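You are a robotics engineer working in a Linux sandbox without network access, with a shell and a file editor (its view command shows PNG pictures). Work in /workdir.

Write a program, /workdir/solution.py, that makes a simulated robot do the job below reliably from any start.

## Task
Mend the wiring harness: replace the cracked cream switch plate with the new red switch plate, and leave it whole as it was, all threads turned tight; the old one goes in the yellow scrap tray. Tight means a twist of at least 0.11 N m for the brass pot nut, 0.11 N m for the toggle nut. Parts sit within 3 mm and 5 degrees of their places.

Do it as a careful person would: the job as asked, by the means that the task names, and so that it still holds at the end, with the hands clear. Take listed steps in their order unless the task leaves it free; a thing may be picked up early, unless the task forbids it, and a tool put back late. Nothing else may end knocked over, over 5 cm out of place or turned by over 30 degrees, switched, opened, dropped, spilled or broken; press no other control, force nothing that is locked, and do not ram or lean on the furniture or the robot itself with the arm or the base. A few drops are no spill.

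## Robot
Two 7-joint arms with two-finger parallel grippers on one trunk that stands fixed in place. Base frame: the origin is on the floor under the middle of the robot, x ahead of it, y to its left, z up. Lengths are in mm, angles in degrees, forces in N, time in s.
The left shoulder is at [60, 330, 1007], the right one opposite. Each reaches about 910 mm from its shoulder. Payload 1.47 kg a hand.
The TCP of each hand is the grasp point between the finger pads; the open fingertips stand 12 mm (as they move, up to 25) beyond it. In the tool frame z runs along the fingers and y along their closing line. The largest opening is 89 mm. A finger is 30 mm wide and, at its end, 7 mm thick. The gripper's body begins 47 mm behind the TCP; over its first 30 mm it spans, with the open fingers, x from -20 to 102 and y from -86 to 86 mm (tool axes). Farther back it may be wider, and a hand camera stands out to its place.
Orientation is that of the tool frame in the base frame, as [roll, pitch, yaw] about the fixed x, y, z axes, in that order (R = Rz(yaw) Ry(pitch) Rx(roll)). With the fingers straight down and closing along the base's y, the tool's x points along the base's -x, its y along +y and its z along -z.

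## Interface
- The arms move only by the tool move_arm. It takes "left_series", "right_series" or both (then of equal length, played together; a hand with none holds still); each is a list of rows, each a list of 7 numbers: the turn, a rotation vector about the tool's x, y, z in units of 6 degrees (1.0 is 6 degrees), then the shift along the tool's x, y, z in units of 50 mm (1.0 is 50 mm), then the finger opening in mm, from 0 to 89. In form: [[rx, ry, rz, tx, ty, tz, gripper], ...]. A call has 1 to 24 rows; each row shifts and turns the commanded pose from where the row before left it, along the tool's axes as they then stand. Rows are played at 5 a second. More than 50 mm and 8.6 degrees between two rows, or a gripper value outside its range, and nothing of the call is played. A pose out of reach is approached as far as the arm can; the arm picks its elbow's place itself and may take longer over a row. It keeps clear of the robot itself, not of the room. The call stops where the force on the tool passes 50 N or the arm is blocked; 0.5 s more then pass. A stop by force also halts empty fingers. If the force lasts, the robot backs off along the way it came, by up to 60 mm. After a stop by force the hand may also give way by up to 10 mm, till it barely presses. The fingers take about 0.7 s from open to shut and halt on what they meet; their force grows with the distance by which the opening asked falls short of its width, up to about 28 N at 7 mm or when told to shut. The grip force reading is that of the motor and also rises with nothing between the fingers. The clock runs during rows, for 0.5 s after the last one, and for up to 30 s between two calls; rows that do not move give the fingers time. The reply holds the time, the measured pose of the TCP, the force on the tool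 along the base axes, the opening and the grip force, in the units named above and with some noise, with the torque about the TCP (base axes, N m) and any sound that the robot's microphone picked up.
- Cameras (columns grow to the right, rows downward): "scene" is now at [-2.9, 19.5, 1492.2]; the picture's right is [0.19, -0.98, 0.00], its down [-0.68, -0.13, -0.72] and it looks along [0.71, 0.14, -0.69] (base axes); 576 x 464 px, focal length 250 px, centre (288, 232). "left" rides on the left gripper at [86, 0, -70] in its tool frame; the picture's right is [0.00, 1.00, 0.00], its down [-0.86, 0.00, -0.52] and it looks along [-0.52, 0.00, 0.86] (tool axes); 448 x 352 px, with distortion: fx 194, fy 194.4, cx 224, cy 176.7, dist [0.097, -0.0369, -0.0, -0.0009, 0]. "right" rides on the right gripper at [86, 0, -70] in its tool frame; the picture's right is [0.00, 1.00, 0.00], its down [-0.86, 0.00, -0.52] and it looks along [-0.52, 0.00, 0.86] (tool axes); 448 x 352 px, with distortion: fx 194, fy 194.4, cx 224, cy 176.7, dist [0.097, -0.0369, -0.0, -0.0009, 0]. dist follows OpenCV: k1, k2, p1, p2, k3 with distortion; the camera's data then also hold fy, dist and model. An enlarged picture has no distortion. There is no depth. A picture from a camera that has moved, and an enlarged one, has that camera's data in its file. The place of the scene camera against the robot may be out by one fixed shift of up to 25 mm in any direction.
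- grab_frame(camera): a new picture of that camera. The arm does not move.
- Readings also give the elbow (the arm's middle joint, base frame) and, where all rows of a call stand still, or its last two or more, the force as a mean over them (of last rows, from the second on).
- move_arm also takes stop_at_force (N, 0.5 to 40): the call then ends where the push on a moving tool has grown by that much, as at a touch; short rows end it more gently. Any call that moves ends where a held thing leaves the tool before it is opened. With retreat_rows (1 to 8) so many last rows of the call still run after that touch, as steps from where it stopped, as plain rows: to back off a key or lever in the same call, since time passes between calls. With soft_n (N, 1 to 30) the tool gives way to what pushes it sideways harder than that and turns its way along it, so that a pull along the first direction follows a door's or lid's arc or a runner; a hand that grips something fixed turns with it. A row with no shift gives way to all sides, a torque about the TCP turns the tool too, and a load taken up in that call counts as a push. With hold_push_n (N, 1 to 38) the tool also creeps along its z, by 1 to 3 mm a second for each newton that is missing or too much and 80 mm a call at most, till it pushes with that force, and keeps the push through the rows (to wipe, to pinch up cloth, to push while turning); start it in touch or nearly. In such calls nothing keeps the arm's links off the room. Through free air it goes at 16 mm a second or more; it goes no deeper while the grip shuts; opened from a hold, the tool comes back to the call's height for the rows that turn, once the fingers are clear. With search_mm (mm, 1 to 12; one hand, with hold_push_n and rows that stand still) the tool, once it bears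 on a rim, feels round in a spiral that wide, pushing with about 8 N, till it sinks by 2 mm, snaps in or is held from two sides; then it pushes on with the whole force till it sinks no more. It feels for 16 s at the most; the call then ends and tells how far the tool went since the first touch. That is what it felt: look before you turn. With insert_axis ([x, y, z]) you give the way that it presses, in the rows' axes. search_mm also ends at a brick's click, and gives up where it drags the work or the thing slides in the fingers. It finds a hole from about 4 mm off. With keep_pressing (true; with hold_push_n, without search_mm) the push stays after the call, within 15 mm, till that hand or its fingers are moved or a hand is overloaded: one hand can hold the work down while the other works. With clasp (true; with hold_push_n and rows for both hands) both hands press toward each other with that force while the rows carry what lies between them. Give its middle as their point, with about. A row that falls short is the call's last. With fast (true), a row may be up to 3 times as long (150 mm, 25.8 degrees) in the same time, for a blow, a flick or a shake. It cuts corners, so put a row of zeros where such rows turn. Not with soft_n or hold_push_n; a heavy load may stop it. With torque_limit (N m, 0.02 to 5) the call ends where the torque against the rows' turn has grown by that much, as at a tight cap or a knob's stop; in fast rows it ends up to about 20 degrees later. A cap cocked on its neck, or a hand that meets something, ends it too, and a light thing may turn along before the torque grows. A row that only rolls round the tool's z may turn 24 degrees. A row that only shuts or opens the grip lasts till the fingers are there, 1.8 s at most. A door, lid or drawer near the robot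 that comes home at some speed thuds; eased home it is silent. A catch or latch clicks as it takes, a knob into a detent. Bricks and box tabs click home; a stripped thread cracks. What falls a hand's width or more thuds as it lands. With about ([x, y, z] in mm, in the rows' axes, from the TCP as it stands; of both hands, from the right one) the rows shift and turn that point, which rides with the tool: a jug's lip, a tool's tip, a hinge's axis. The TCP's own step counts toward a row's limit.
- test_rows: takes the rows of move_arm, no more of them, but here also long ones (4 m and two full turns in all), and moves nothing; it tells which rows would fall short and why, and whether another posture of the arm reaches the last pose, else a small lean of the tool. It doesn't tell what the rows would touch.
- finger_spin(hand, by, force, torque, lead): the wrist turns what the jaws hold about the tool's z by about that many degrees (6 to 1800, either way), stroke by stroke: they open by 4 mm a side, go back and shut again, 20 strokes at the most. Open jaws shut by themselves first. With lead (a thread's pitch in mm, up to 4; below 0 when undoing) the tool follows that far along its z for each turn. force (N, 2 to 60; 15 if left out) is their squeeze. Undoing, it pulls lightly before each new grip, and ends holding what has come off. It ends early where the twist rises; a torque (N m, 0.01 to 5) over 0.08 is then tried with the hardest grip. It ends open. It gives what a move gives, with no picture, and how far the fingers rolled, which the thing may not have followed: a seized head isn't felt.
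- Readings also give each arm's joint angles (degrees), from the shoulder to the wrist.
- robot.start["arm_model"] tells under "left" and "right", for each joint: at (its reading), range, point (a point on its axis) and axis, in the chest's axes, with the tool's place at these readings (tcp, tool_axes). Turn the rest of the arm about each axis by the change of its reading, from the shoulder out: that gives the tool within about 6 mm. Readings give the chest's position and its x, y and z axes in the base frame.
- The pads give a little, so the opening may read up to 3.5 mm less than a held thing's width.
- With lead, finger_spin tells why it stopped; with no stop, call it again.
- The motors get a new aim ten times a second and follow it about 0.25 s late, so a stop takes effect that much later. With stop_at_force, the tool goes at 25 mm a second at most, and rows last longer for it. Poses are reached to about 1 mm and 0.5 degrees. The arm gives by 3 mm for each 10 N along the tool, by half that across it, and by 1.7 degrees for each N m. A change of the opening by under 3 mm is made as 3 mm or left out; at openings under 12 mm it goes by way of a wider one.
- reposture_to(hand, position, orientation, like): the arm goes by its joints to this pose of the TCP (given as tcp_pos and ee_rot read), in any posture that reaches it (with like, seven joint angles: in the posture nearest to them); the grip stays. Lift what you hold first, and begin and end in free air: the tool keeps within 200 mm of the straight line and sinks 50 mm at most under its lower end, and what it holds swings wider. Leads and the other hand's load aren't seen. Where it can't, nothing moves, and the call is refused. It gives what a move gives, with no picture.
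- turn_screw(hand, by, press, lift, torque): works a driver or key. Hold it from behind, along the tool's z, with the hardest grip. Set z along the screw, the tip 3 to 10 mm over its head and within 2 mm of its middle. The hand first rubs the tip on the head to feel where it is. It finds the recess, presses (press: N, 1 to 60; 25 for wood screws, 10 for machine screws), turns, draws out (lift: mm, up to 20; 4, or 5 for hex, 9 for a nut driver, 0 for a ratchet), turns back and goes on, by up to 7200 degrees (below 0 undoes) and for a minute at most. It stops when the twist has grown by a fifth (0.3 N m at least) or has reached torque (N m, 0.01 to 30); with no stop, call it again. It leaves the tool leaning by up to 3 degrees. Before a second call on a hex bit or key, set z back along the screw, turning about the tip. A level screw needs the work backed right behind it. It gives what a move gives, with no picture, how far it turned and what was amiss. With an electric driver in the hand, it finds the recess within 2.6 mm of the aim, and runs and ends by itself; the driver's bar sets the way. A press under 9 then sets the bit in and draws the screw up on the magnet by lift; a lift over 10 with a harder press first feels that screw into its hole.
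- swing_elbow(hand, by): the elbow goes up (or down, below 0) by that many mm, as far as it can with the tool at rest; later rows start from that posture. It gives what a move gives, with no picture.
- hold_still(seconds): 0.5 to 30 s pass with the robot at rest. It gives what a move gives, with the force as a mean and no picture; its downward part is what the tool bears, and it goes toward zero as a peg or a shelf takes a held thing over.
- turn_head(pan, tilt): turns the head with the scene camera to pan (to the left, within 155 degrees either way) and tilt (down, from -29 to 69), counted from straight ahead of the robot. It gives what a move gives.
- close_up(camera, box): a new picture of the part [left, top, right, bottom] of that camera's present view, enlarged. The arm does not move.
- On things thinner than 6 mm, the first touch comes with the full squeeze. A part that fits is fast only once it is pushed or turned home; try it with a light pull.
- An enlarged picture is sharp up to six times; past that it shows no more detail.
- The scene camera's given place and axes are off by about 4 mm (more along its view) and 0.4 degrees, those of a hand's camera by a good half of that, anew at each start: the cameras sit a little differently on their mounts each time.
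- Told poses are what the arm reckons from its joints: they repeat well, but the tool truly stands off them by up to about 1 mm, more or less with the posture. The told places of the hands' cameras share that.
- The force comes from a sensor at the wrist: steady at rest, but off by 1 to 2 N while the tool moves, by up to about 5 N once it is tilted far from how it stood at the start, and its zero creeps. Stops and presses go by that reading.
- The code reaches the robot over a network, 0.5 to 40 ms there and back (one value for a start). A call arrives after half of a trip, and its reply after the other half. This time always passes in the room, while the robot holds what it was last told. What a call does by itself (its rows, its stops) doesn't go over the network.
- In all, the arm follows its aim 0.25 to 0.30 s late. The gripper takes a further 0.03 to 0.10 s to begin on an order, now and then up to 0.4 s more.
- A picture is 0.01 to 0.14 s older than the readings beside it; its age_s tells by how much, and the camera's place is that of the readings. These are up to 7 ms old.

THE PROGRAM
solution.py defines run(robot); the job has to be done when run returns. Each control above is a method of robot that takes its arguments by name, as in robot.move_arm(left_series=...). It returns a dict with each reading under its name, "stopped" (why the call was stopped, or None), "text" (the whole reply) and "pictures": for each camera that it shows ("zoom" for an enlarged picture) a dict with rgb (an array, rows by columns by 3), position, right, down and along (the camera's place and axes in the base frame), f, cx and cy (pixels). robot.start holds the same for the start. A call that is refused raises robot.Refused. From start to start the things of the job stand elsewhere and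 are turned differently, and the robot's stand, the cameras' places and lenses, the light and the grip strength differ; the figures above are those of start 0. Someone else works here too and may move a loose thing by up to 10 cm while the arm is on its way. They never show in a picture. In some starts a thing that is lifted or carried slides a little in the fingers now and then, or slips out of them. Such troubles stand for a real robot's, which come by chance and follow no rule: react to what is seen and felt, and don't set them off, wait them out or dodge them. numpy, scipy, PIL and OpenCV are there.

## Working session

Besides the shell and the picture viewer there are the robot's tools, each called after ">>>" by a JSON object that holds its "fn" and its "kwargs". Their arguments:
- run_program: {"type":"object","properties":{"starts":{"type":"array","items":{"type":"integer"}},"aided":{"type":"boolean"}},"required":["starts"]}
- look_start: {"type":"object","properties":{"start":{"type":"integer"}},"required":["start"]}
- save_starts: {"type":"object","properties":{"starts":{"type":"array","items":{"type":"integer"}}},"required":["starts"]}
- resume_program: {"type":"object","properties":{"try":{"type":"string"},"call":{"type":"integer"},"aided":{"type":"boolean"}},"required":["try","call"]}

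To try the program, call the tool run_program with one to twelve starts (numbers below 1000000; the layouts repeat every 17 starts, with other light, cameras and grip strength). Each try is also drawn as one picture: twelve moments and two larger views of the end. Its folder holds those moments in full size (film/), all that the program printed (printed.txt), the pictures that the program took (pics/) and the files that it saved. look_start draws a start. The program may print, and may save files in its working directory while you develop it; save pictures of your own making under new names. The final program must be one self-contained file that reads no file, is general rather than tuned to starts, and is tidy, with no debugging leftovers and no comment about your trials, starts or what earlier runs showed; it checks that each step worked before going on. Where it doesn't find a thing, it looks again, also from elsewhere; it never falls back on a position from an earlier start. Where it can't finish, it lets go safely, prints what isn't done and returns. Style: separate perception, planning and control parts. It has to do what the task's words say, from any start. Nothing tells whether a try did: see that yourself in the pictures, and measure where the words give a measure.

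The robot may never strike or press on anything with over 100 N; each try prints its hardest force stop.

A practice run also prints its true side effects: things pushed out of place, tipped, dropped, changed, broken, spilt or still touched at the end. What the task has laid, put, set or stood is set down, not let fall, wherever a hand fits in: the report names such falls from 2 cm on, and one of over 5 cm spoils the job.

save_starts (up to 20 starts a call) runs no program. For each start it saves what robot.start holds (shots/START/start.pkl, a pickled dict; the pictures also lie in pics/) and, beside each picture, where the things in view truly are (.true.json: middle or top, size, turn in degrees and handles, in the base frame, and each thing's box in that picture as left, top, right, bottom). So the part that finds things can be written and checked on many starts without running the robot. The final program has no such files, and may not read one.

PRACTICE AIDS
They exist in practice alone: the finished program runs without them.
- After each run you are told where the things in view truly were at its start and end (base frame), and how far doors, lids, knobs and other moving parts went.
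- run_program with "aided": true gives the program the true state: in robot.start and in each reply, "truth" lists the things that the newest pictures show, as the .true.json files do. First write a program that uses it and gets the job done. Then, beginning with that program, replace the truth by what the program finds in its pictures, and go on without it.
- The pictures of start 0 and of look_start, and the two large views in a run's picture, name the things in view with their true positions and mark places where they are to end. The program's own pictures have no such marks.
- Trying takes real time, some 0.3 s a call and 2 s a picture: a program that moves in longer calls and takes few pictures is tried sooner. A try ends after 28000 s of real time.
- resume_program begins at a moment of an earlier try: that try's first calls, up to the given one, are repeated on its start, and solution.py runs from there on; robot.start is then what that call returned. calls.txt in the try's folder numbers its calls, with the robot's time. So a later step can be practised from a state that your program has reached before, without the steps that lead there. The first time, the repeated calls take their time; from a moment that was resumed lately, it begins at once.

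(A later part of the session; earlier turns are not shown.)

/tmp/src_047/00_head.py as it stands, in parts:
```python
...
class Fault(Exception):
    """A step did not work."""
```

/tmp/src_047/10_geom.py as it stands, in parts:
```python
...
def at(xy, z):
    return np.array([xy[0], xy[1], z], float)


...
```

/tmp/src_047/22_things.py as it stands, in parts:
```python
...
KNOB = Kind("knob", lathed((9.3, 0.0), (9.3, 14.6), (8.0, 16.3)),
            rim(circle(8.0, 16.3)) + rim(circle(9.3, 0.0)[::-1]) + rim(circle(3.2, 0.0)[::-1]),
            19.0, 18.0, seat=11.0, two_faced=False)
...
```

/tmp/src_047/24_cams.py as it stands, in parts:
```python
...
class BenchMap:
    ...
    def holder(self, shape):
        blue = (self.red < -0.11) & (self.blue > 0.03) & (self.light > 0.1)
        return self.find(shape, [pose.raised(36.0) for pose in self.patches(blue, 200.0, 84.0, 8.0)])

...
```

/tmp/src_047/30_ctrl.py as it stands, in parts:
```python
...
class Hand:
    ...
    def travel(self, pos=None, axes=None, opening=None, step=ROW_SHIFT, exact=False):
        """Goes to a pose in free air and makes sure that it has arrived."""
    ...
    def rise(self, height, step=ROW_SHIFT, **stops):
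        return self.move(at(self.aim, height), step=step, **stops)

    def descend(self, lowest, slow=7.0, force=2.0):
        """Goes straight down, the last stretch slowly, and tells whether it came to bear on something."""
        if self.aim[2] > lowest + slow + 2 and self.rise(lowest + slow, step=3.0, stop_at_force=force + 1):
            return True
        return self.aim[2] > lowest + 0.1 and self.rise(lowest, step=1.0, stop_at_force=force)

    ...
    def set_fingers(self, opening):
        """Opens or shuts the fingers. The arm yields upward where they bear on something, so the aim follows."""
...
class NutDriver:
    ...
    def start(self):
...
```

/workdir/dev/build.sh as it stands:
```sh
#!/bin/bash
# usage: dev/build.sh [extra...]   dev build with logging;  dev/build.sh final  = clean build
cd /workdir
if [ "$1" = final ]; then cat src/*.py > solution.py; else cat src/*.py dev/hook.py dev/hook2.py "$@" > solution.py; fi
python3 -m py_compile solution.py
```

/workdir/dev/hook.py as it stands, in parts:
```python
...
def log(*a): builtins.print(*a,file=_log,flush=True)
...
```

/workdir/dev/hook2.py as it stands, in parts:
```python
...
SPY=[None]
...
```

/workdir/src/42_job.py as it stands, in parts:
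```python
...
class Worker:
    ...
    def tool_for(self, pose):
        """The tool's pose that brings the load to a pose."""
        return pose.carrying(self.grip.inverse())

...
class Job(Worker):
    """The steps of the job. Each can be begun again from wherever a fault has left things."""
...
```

```bash
cd /workdir; cat > dev/inj2.py <<'EOF'

# ---- dev: deliberate drops over the posts, to practise the recovery ----
import random
RNG=[None];DONE=set()
def _rng(job):
    RNG[0]=RNG[0] or random.Random(str(job.robot.start['right_tcp_pos'])+'a');return RNG[0]
def _drop(job,part,what):
    h=job.hand;h.set_fingers(part.width+4)
    clear=job.layout.holder.pos[2]+(31 if part.kind is KNOB else 15)+25
    if h.aim[2]<clear:h.rise(clear,step=5)
    h.set_fingers(0);raise Fault('(%s)'%what)
_th=Job.take_hold
def take_hold(job,part,pose):
    if not part.fitted or (part,0) in DONE: return _th(job,part,pose)
    DONE.add((part,0));h=job.hand
    def fake(height,force):
        d=_rng(job).uniform(3,24);h.rise(min(h.aim[2]+d,job.layout.hover),step=3);_drop(job,part,'up %d'%d)
    h.lift=fake
    try:_th(job,part,pose)
    finally: del h.lift
Job.take_hold=take_hold
_lo=Job.lower_onto_post
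def lower_onto_post(job,target,entry,slack):
    part=job.load
    if isinstance(part,Plate) or (part,1) in DONE: return _lo(job,target,entry,slack)
    DONE.add((part,1));h=job.hand;tool=job.tool_for(target);u=_rng(job).random()
    if u<0.25: _drop(job,part,'beside')
    h.travel(at(tool.pos,h.aim[2]),tool.axes,exact=True)
    d=_rng(job).uniform(2,22);h.descend(min(tool.pos[2]+entry+d,h.aim[2]),slow=0.0);_drop(job,part,'over %d'%d)
Job.lower_onto_post=lower_onto_post
Job.TRIES=6
_sf=Job.sweep_for
Job.sweep_for=lambda job,part:itertools.islice(_sf(job,part),9)
_att=Job.attempt
_fp=Job.find_part
NF=[0]
def find_part(job,part):
    if NF[0]>=2: raise Fault('given up')
    try:_fp(job,part)
    except Fault as f:
        NF[0]+='not to be found' in str(f);raise
Job.find_part=find_part
_p2=print
def print(*a):
    s=str(a[0])
    if s.endswith(')') or 'tight' in s or 'given up' in s: log('PRINT',SPY[0].n,*a)
    else:_p2(s[:90])
EOF
dev/build.sh dev/inj2.py
```

```text
(no output)
```

>>> {"fn": "run_program", "kwargs": {"starts": [0,1,2,4,6,9,10,13], "aided": true}}

```text
start 0: the program ran to its end; ended at 463 s after 292 calls; force stops 0; side effects: sp holder was pushed out of place; picture: runs/050_start0/film.png
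truly, at the start (base frame, mm): new red switch plate middle [706.0, 0.0, 916.0], turned -79.0 degrees; black dress washer middle [590.0, -10.0, 946.0], turned -90.0 degrees; black dress washer middle [590.0, -64.0, 946.0], turned -90.0 degrees; dome knob middle [590.0, -10.0, 964.0], turned -90.0 degrees; dome knob middle [590.0, -64.0, 964.0], turned -90.0 degrees; toggle nut middle [590.0, 46.0, 947.0], turned -90.0 degrees; cracked cream switch plate middle [590.0, -10.0, 943.0], turned -90.0 degrees; scrap top [636.0, 183.0, 904.0], turned -88.0 degrees; yellow scrap tray middle [636.0, 183.0, 912.0], turned -88.0 degrees; harness holder middle [590.0, -10.0, 935.0], turned -90.0 degrees; peg board middle [652.0, -188.0, 910.0], turned -90.0 degrees
truly, at the end (base frame, mm): new red switch plate middle [706.0, 0.0, 916.0], turned -79.0 degrees; black dress washer middle [600.0, -381.0, 958.0], turned -89.0 degrees; black dress washer middle [602.0, -435.0, 952.0], turned -89.0 degrees; brass pot nut middle [600.0, -382.0, 967.0], turned -22.0 degrees; dome knob middle [601.0, -324.0, 909.0], turned -89.0 degrees; toggle nut middle [599.0, -325.0, 966.0], turned -88.0 degrees; cracked cream switch plate middle [600.0, -380.0, 955.0], turned -88.0 degrees; scrap top [636.0, 183.0, 904.0], turned -88.0 degrees; harness holder middle [600.0, -379.0, 947.0], turned -88.0 degrees
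truly, parts that move: buffing wheel turns from 0 (shut) to 360 (open) degrees: 0 at the start, 0 to 0 on the way, 0 at the end
231 take off a brass pot nut: it is caught
236 take off a brass pot nut: something is in the way
240 take off a brass pot nut: something is in the way
242 take off a brass pot nut: it slipped out of the fingers
288 take off a brass pot nut: the brass pot nut is not to be found
292 Not done: take off a brass pot nut; take off a toggle nut; take off a washer; take off a w
clock 463.1

start 1: the program ran to its end; ended at 1546 s after 1005 calls; force stops 0; side effects: sp knob on the floor; picture: runs/050_start1/film.png
truly, at the start (base frame, mm): new red switch plate middle [553.0, -14.0, 916.0], turned -85.0 degrees; black dress washer middle [440.0, -10.0, 946.0], turned -90.0 degrees; black dress washer middle [440.0, -64.0, 946.0], turned -90.0 degrees; brass pot nut middle [440.0, -10.0, 951.0], turned -90.0 degrees; dome knob middle [440.0, -10.0, 964.0], turned -90.0 degrees; brass pot nut middle [440.0, -64.0, 951.0], turned -90.0 degrees; dome knob middle [440.0, -64.0, 964.0], turned -90.0 degrees; toggle nut middle [440.0, 46.0, 947.0], turned -90.0 degrees; cracked cream switch plate middle [440.0, -10.0, 943.0], turned -90.0 degrees; scrap top [529.0, 167.0, 904.0], turned -83.0 degrees; yellow scrap tray middle [529.0, 167.0, 912.0], turned -83.0 degrees; harness holder middle [440.0, -10.0, 935.0], turned -90.0 degrees; peg board middle [502.0, -188.0, 910.0], turned -90.0 degrees; plate rest middle [579.0, -12.0, 907.0], turned -85.0 degrees; dull control plate middle [690.0, 80.0, 901.0], turned -95.0 degrees
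truly, at the end (base frame, mm): new red switch plate middle [428.0, -14.0, 943.0], turned -90.0 degrees; black dress washer middle [428.0, -15.0, 946.0], turned 88.0 degrees; black dress washer middle [428.0, -69.0, 946.0], turned -91.0 degrees; brass pot nut middle [428.0, -15.0, 951.0], turned -47.0 degrees; dome knob middle [494.0, -330.0, 909.0], turned -91.0 degrees; brass pot nut middle [428.0, -69.0, 951.0], turned -43.0 degrees; dome knob middle [-29.0, -399.0, 9.0], turned -143.0 degrees; toggle nut middle [428.0, 41.0, 947.0], turned -44.0 degrees; cracked cream switch plate middle [527.0, 170.0, 905.0], turned 7.0 degrees; scrap top [529.0, 168.0, 904.0], turned -83.0 degrees; peg board middle [502.0, -188.0, 910.0], turned -90.0 degrees; yellow scrap tray middle [529.0, 168.0, 912.0], turned -83.0 degrees
truly, parts that move: cleaner start key slides from 0 (shut) to 2 (open) mm: -0 at the start, -0 to -0 on the way, -0 at the end; buffer power key slides from 0 (shut) to 2 (open) mm: -0 at the start, -0 to -0 on the way, -0 at the end
152 take off a brass pot nut: it is caught
229 take off a brass pot nut: it is caught
308 take off a toggle nut: it is caught
583 put back a brass pot nut: it is caught
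691 put back a brass pot nut: it is caught
795 put back a toggle nut: it slipped out of the fingers
948 put back a knob: the knob is not to be found
999 put back a knob: the knob is not to be found
1005 Not done: put back a knob; put back a knob
clock 1545.6

start 2: the program ran to its end; ended at 1014 s after 677 calls; force stops 0; side effects: sp holder was pushed out of place; sp pegs was pushed out of place; picture: runs/050_start2/film.png
truly, at the start (base frame, mm): new red switch plate middle [648.0, -107.0, 916.0], turned -97.0 degrees; black dress washer middle [540.0, -110.0, 946.0], turned -90.0 degrees; black dress washer middle [540.0, -164.0, 946.0], turned -90.0 degrees; dome knob middle [540.0, -110.0, 964.0], turned -90.0 degrees; brass pot nut middle [540.0, -164.0, 951.0], turned -90.0 degrees; dome knob middle [540.0, -164.0, 964.0], turned -90.0 degrees; toggle nut middle [540.0, -54.0, 947.0], turned -90.0 degrees; cracked cream switch plate middle [540.0, -110.0, 943.0], turned -90.0 degrees; scrap top [600.0, 82.0, 904.0], turned -87.0 degrees; harness holder middle [540.0, -110.0, 935.0], turned -90.0 degrees; peg board middle [602.0, -288.0, 910.0], turned -90.0 degrees; yellow scrap tray middle [600.0, 82.0, 912.0], turned -87.0 degrees; plate rest middle [674.0, -110.0, 907.0], turned -97.0 degrees
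truly, at the end (base frame, mm): new red switch plate middle [562.0, -258.0, 943.0], turned -92.0 degrees; black dress washer middle [562.0, -258.0, 946.0], turned -92.0 degrees; black dress washer middle [559.0, -312.0, 946.0], turned -92.0 degrees; brass pot nut middle [548.0, -487.0, 902.0], turned -25.0 degrees; dome knob middle [603.0, -461.0, 909.0], turned -104.0 degrees; brass pot nut middle [559.0, -312.0, 956.0], turned 20.0 degrees; dome knob middle [552.0, -469.0, 909.0], turned -105.0 degrees; toggle nut middle [533.0, -524.0, 903.0], turned -22.0 degrees; cracked cream switch plate middle [600.0, 81.0, 905.0], turned 4.0 degrees; scrap top [600.0, 82.0, 904.0], turned -87.0 degrees; harness holder middle [561.0, -258.0, 935.0], turned -92.0 degrees
truly, parts that move: cleaner start key slides from 0 (shut) to 2 (open) mm: -0 at the start, -0 to -0 on the way, -0 at the end; buffing wheel turns from 0 (shut) to 360 (open) degrees: 0 at the start, 0 to 0 on the way, 0 at the end
306 take off a toggle nut: it is caught
314 take off a toggle nut: the bench is not bare there
320 take off a toggle nut: the bench is not bare there
326 take off a toggle nut: the bench is not bare there
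424 take off a washer: the bench is not bare there
430 take off a washer: the bench is not bare there
614 put back a brass pot nut: the fingers do not get down round the brass pot nut
623 put back a brass pot nut: the fingers do not get down round the brass pot nut
632 put back a brass pot nut: the fingers do not get down round the brass pot nut
641 put back a brass pot nut: the fingers do not get down round the brass pot nut
660 put back a brass pot nut: the bench is not bare there
677 Not done: put back a brass pot nut; put back a brass pot nut; put back a toggle nut; put b
clock 1014.5

start 4: the program ran to its end; ended at 1575 s after 930 calls; force stops 0; side effects: sp holder on the floor; sp holder was pushed out of place; sp holder was dropped, not set down; picture: runs/050_start4/film.png
truly, at the start (base frame, mm): new red switch plate middle [590.0, -75.0, 916.0], turned -78.0 degrees; black dress washer middle [490.0, -60.0, 946.0], turned -90.0 degrees; black dress washer middle [490.0, -114.0, 946.0], turned -90.0 degrees; dome knob middle [490.0, -60.0, 964.0], turned -90.0 degrees; dome knob middle [490.0, -114.0, 964.0], turned -90.0 degrees; toggle nut middle [490.0, -4.0, 947.0], turned -90.0 degrees; cracked cream switch plate middle [490.0, -60.0, 943.0], turned -90.0 degrees; scrap top [536.0, 127.0, 904.0], turned -77.0 degrees; yellow scrap tray middle [536.0, 127.0, 912.0], turned -77.0 degrees; harness holder middle [490.0, -60.0, 935.0], turned -90.0 degrees; peg board middle [552.0, -238.0, 910.0], turned -90.0 degrees; plate rest middle [616.0, -69.0, 907.0], turned -78.0 degrees
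truly, at the end (base frame, mm): new red switch plate middle [379.0, -360.0, 43.0], turned -118.0 degrees; black dress washer middle [378.0, -361.0, 46.0], turned -11.0 degrees; black dress washer middle [353.0, -408.0, 46.0], turned 153.0 degrees; dome knob middle [546.0, -379.0, 909.0], turned -90.0 degrees; dome knob middle [496.0, -379.0, 909.0], turned -87.0 degrees; toggle nut middle [553.0, -430.0, 903.0], turned -16.0 degrees; cracked cream switch plate middle [537.0, 125.0, 905.0], turned 13.0 degrees; scrap top [536.0, 127.0, 904.0], turned -77.0 degrees; peg board middle [552.0, -238.0, 910.0], turned -90.0 degrees; yellow scrap tray middle [536.0, 127.0, 912.0], turned -77.0 degrees
truly, parts that move: buffing wheel turns from 0 (shut) to 360 (open) degrees: 0 at the start, 0 to 0 on the way, 0 at the end; cleaner start key slides from 0 (shut) to 2 (open) mm: -0 at the start, -0 to -0 on the way, -0 at the end; cleaner lid turns from 0 (shut) to 105 (open) degrees: -0 at the start, -0 to -0 on the way, -0 at the end
306 take off a toggle nut: it is caught
381 take off a washer: the fingers closed to 30.0 mm where 26 mm were expected
624 put back a brass pot nut: the fingers closed to 24.3 mm where 17 mm were expected
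783 put back a brass pot nut: it is caught
800 put back a brass pot nut: the holder is not to be seen
801 put back a brass pot nut: it slipped out of the fingers
864 put back a brass pot nut: the brass pot nut is not to be found
926 put back a brass pot nut: the brass pot nut is not to be found
930 Not done: put back a brass pot nut; put back a toggle nut; put back a knob; put back a kno
clock 1575.1

start 6: the program ran to its end; ended at 517 s after 341 calls; force stops 0; side effects: sp holder was pushed out of place; sp pegs was pushed out of place; picture: runs/050_start6/film.png
truly, at the start (base frame, mm): new red switch plate middle [744.0, -71.0, 916.0], turned -83.0 degrees; black dress washer middle [640.0, -60.0, 946.0], turned -90.0 degrees; black dress washer middle [640.0, -114.0, 946.0], turned -90.0 degrees; dome knob middle [640.0, -60.0, 964.0], turned -90.0 degrees; dome knob middle [640.0, -114.0, 964.0], turned -90.0 degrees; toggle nut middle [640.0, -4.0, 947.0], turned -90.0 degrees; cracked cream switch plate middle [640.0, -60.0, 943.0], turned -90.0 degrees; scrap top [702.0, 116.0, 904.0], turned -90.0 degrees
truly, at the end (base frame, mm): new red switch plate middle [744.0, -71.0, 916.0], turned -83.0 degrees; black dress washer middle [652.0, -519.0, 946.0], turned -92.0 degrees; black dress washer middle [650.0, -573.0, 946.0], turned -92.0 degrees; brass pot nut middle [802.0, -589.0, 902.0], turned 6.0 degrees; dome knob middle [812.0, -560.0, 909.0], turned 6.0 degrees; brass pot nut middle [623.0, -626.0, 902.0], turned 65.0 degrees; dome knob middle [794.0, -620.0, 909.0], turned 6.0 degrees; toggle nut middle [652.0, -480.0, 947.0], turned -22.0 degrees; cracked cream switch plate middle [652.0, -519.0, 943.0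], turned -91.0 degrees; scrap top [702.0, 116.0, 904.0], turned -90.0 degrees
truly, parts that move: buffing wheel turns from 0 (shut) to 360 (open) degrees: 0 at the start, 0 to 0 on the way, 0 at the end
76 take off a knob: it is caught
311 take off a toggle nut: it is caught
320 take off a toggle nut: something is in the way
322 take off a toggle nut: something is in the way
327 take off a toggle nut: something is in the way
331 take off a toggle nut: something is in the way
341 Not done: take off a toggle nut; take off a washer; take off a washer; lay the old plate i
clock 517.0

start 9: the program ran to its end; ended at 981 s after 663 calls; force stops 0; side effects: none; picture: runs/050_start9/film.png
truly, at the start (base frame, mm): new red switch plate middle [726.0, -8.0, 916.0], turned -94.0 degrees; black dress washer middle [640.0, -10.0, 946.0], turned -90.0 degrees; black dress washer middle [640.0, -64.0, 946.0], turned -90.0 degrees; dome knob middle [640.0, -10.0, 964.0], turned -90.0 degrees; dome knob middle [640.0, -64.0, 964.0], turned -90.0 degrees; toggle nut middle [640.0, 46.0, 947.0], turned -90.0 degrees; cracked cream switch plate middle [640.0, -10.0, 943.0], turned -90.0 degrees; scrap top [683.0, 174.0, 904.0], turned -84.0 degrees; harness holder middle [640.0, -10.0, 935.0], turned -90.0 degrees; yellow scrap tray middle [683.0, 174.0, 912.0], turned -84.0 degrees; peg board middle [702.0, -188.0, 910.0], turned -90.0 degrees
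truly, at the end (base frame, mm): new red switch plate middle [640.0, -11.0, 943.0], turned -90.0 degrees; black dress washer middle [640.0, -10.0, 946.0], turned -91.0 degrees; brass pot nut middle [697.0, -372.0, 902.0], turned -25.0 degrees; dome knob middle [699.0, -323.0, 909.0], turned -106.0 degrees; brass pot nut middle [646.0, -128.0, 902.0], turned 27.0 degrees; dome knob middle [648.0, -322.0, 909.0], turned -88.0 degrees; toggle nut middle [578.0, -78.0, 903.0], turned -68.0 degrees; cracked cream switch plate middle [682.0, 176.0, 905.0], turned 6.0 degrees; scrap top [683.0, 174.0, 904.0], turned -84.0 degrees
truly, parts that move: buffing wheel turns from 0 (shut) to 360 (open) degrees: 0 at the start, 0 to 0 on the way, 0 at the end
359 take off a washer: the fingers closed to 30.4 mm where 26 mm were expected
622 put back a brass pot nut: the fingers do not get down round the brass pot nut
631 put back a brass pot nut: the fingers do not get down round the brass pot nut
640 put back a brass pot nut: the fingers do not get down round the brass pot nut
649 put back a brass pot nut: the fingers do not get down round the brass pot nut
658 put back a brass pot nut: the fingers do not get down round the brass pot nut
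663 Not done: put back a brass pot nut; put back a brass pot nut; put back a toggle nut; put b
clock 981.2

start 10: the program ran to its end; ended at 1599 s after 1069 calls; force stops 0; side effects: none; picture: runs/050_start10/film.png
truly, at the start (base frame, mm): new red switch plate middle [676.0, -65.0, 916.0], turned -91.0 degrees; black dress washer middle [540.0, -60.0, 946.0], turned -90.0 degrees; black dress washer middle [540.0, -114.0, 946.0], turned -90.0 degrees; brass pot nut middle [540.0, -60.0, 951.0], turned -90.0 degrees; dome knob middle [540.0, -60.0, 964.0], turned -90.0 degrees; brass pot nut middle [540.0, -114.0, 951.0], turned -90.0 degrees; dome knob middle [540.0, -114.0, 964.0], turned -90.0 degrees; toggle nut middle [540.0, -4.0, 947.0], turned -90.0 degrees; cracked cream switch plate middle [540.0, -60.0, 943.0], turned -90.0 degrees; scrap top [630.0, 130.0, 904.0], turned -100.0 degrees; harness holder middle [540.0, -60.0, 935.0], turned -90.0 degrees; peg board middle [602.0, -238.0, 910.0], turned -90.0 degrees; yellow scrap tray middle [630.0, 130.0, 912.0], turned -100.0 degrees
truly, at the end (base frame, mm): new red switch plate middle [536.0, -60.0, 943.0], turned -90.0 degrees; black dress washer middle [537.0, -60.0, 946.0], turned -103.0 degrees; black dress washer middle [536.0, -114.0, 946.0], turned -104.0 degrees; brass pot nut middle [536.0, -61.0, 951.0], turned -100.0 degrees; dome knob middle [536.0, -61.0, 964.0], turned -90.0 degrees; brass pot nut middle [536.0, -115.0, 951.0], turned -3.0 degrees; dome knob middle [536.0, -115.0, 964.0], turned -85.0 degrees; toggle nut middle [536.0, -5.0, 947.0], turned -49.0 degrees; cracked cream switch plate middle [632.0, 130.0, 905.0], turned -9.0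 degrees; scrap top [630.0, 130.0, 904.0], turned -100.0 degrees; peg board middle [602.0, -238.0, 910.0], turned -90.0 degrees
709 put back a brass pot nut: the fingers closed to 0.0 mm where 17 mm were expected
844 put back a toggle nut: it slipped out of the fingers
1069 Done.
clock 1598.6

start 13: the program ran to its end; ended at 560 s after 334 calls; force stops 0; side effects: sp holder was pushed out of place; picture: runs/050_start13/film.png
truly, at the start (base frame, mm): new red switch plate middle [554.0, -119.0, 916.0], turned -80.0 degrees; black dress washer middle [440.0, -110.0, 946.0], turned -90.0 degrees; black dress washer middle [440.0, -164.0, 946.0], turned -90.0 degrees; dome knob middle [440.0, -110.0, 964.0], turned -90.0 degrees; brass pot nut middle [440.0, -164.0, 951.0], turned -90.0 degrees; dome knob middle [440.0, -164.0, 964.0], turned -90.0 degrees; toggle nut middle [440.0, -54.0, 947.0], turned -90.0 degrees; cracked cream switch plate middle [440.0, -110.0, 943.0], turned -90.0 degrees; scrap top [505.0, 73.0, 904.0], turned -93.0 degrees; harness holder middle [440.0, -110.0, 935.0], turned -90.0 degrees; yellow scrap tray middle [505.0, 73.0, 912.0], turned -93.0 degrees; peg board middle [502.0, -288.0, 910.0], turned -90.0 degrees; plate rest middle [579.0, -114.0, 907.0], turned -80.0 degrees
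truly, at the end (base frame, mm): new red switch plate middle [554.0, -119.0, 916.0], turned -80.0 degrees; black dress washer middle [475.0, -468.0, 959.0], turned -91.0 degrees; black dress washer middle [474.0, -521.0, 952.0], turned -91.0 degrees; brass pot nut middle [474.0, -469.0, 968.0], turned -26.0 degrees; dome knob middle [501.0, -420.0, 909.0], turned -93.0 degrees; brass pot nut middle [549.0, -421.0, 902.0], turned -23.0 degrees; dome knob middle [450.0, -424.0, 909.0], turned -91.0 degrees; toggle nut middle [475.0, -412.0, 968.0], turned -90.0 degrees; cracked cream switch plate middle [474.0, -467.0, 956.0], turned -90.0 degrees; scrap top [505.0, 73.0, 904.0], turned -93.0 degrees; harness holder middle [474.0, -466.0, 948.0], turned -90.0 degrees; peg board middle [502.0, -288.0, 910.0], turned -90.0 degrees
truly, parts that move: cleaner start key slides from 0 (shut) to 2 (open) mm: -0 at the start, -0 to -0 on the way, -0 at the end
232 take off a brass pot nut: it is caught
237 take off a brass pot nut: something is in the way
239 take off a brass pot nut: it slipped out of the fingers
286 take off a brass pot nut: the brass pot nut is not to be found
331 take off a brass pot nut: the brass pot nut is not to be found
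334 Not done: take off a brass pot nut; take off a toggle nut; take off a washer; take off a w
clock 560.2
```

```bash
cd /workdir; wc -l src/*.py; ls dev; ls runs | tail -30; cat dev/build.sh; cat dev/inj2.py
```

```text
   19 src/00_head.py
  128 src/10_geom.py
  291 src/20_perc.py
  127 src/22_things.py
  193 src/24_cams.py
  276 src/30_ctrl.py
  306 src/40_plan.py
  660 src/42_job.py
 2000 total
base.py
build.sh
e1.py
e10.py
e11.py
e12.py
e13.py
e14.py
e15.py
e2.py
e3.py
e4.py
e5.py
e6.py
e7.py
e8.py
e9.py
ed.py
f.sh
f2.sh
fitp.py
flip.py
held.py
hook.py
hook2.py
im.py
inj.py
inj2.py
lay.py
lib.py
lint.py
loc.py
mock.py
mont.py
nom.py
offs.py
old_30_ctrl.py
onp.py
pinj.py
pm.py
reach.py
rec.py
s.sh
t1.py
tw.py
vm.py
wide.py
047_start49
047_start50
047_start51
047_start52
047_start88
047_start94
048_start122
048_start128
048_start53
048_start55
048_start56
048_start57
048_start58
048_start61
048_start62
048_start63
048_start64
048_start74
049_start53
049_start56
049_start57
049_start58
050_start0
050_start1
050_start10
050_start13
050_start2
050_start4
050_start6
050_start9
#!/bin/bash
# usage: dev/build.sh [extra...]   dev build with logging;  dev/build.sh final  = clean build
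cd /workdir
if [ "$1" = final ]; then cat src/*.py > solution.py; else cat src/*.py dev/hook.py dev/hook2.py "$@" > solution.py; fi
python3 -m py_compile solution.py

# ---- dev: deliberate drops over the posts, to practise the recovery ----
import random
RNG=[None];DONE=set()
def _rng(job):
    RNG[0]=RNG[0] or random.Random(str(job.robot.start['right_tcp_pos'])+'a');return RNG[0]
def _drop(job,part,what):
    h=job.hand;h.set_fingers(part.width+4)
    clear=job.layout.holder.pos[2]+(31 if part.kind is KNOB else 15)+25
    if h.aim[2]<clear:h.rise(clear,step=5)
    h.set_fingers(0);raise Fault('(%s)'%what)
_th=Job.take_hold
def take_hold(job,part,pose):
    if not part.fitted or (part,0) in DONE: return _th(job,part,pose)
    DONE.add((part,0));h=job.hand
    def fake(height,force):
        d=_rng(job).uniform(3,24);h.rise(min(h.aim[2]+d,job.layout.hover),step=3);_drop(job,part,'up %d'%d)
    h.lift=fake
    try:_th(job,part,pose)
    finally: del h.lift
Job.take_hold=take_hold
_lo=Job.lower_onto_post
def lower_onto_post(job,target,entry,slack):
    part=job.load
    if isinstance(part,Plate) or (part,1) in DONE: return _lo(job,target,entry,slack)
    DONE.add((part,1));h=job.hand;tool=job.tool_for(target);u=_rng(job).random()
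    if u<0.25: _drop(job,part,'beside')
    h.travel(at(tool.pos,h.aim[2]),tool.axes,exact=True)
    d=_rng(job).uniform(2,22);h.descend(min(tool.pos[2]+entry+d,h.aim[2]),slow=0.0);_drop(job,part,'over %d'%d)
Job.lower_onto_post=lower_onto_post
Job.TRIES=6
_sf=Job.sweep_for
Job.sweep_for=lambda job,part:itertools.islice(_sf(job,part),9)
_att=Job.attempt
_fp=Job.find_part
NF=[0]
def find_part(job,part):
    if NF[0]>=2: raise Fault('given up')
    try:_fp(job,part)
    except Fault as f:
        NF[0]+='not to be found' in str(f);raise
Job.find_part=find_part
_p2=print
def print(*a):
    s=str(a[0])
    if s.endswith(')') or 'tight' in s or 'given up' in s: log('PRINT',SPY[0].n,*a)
    else:_p2(s[:90])
```

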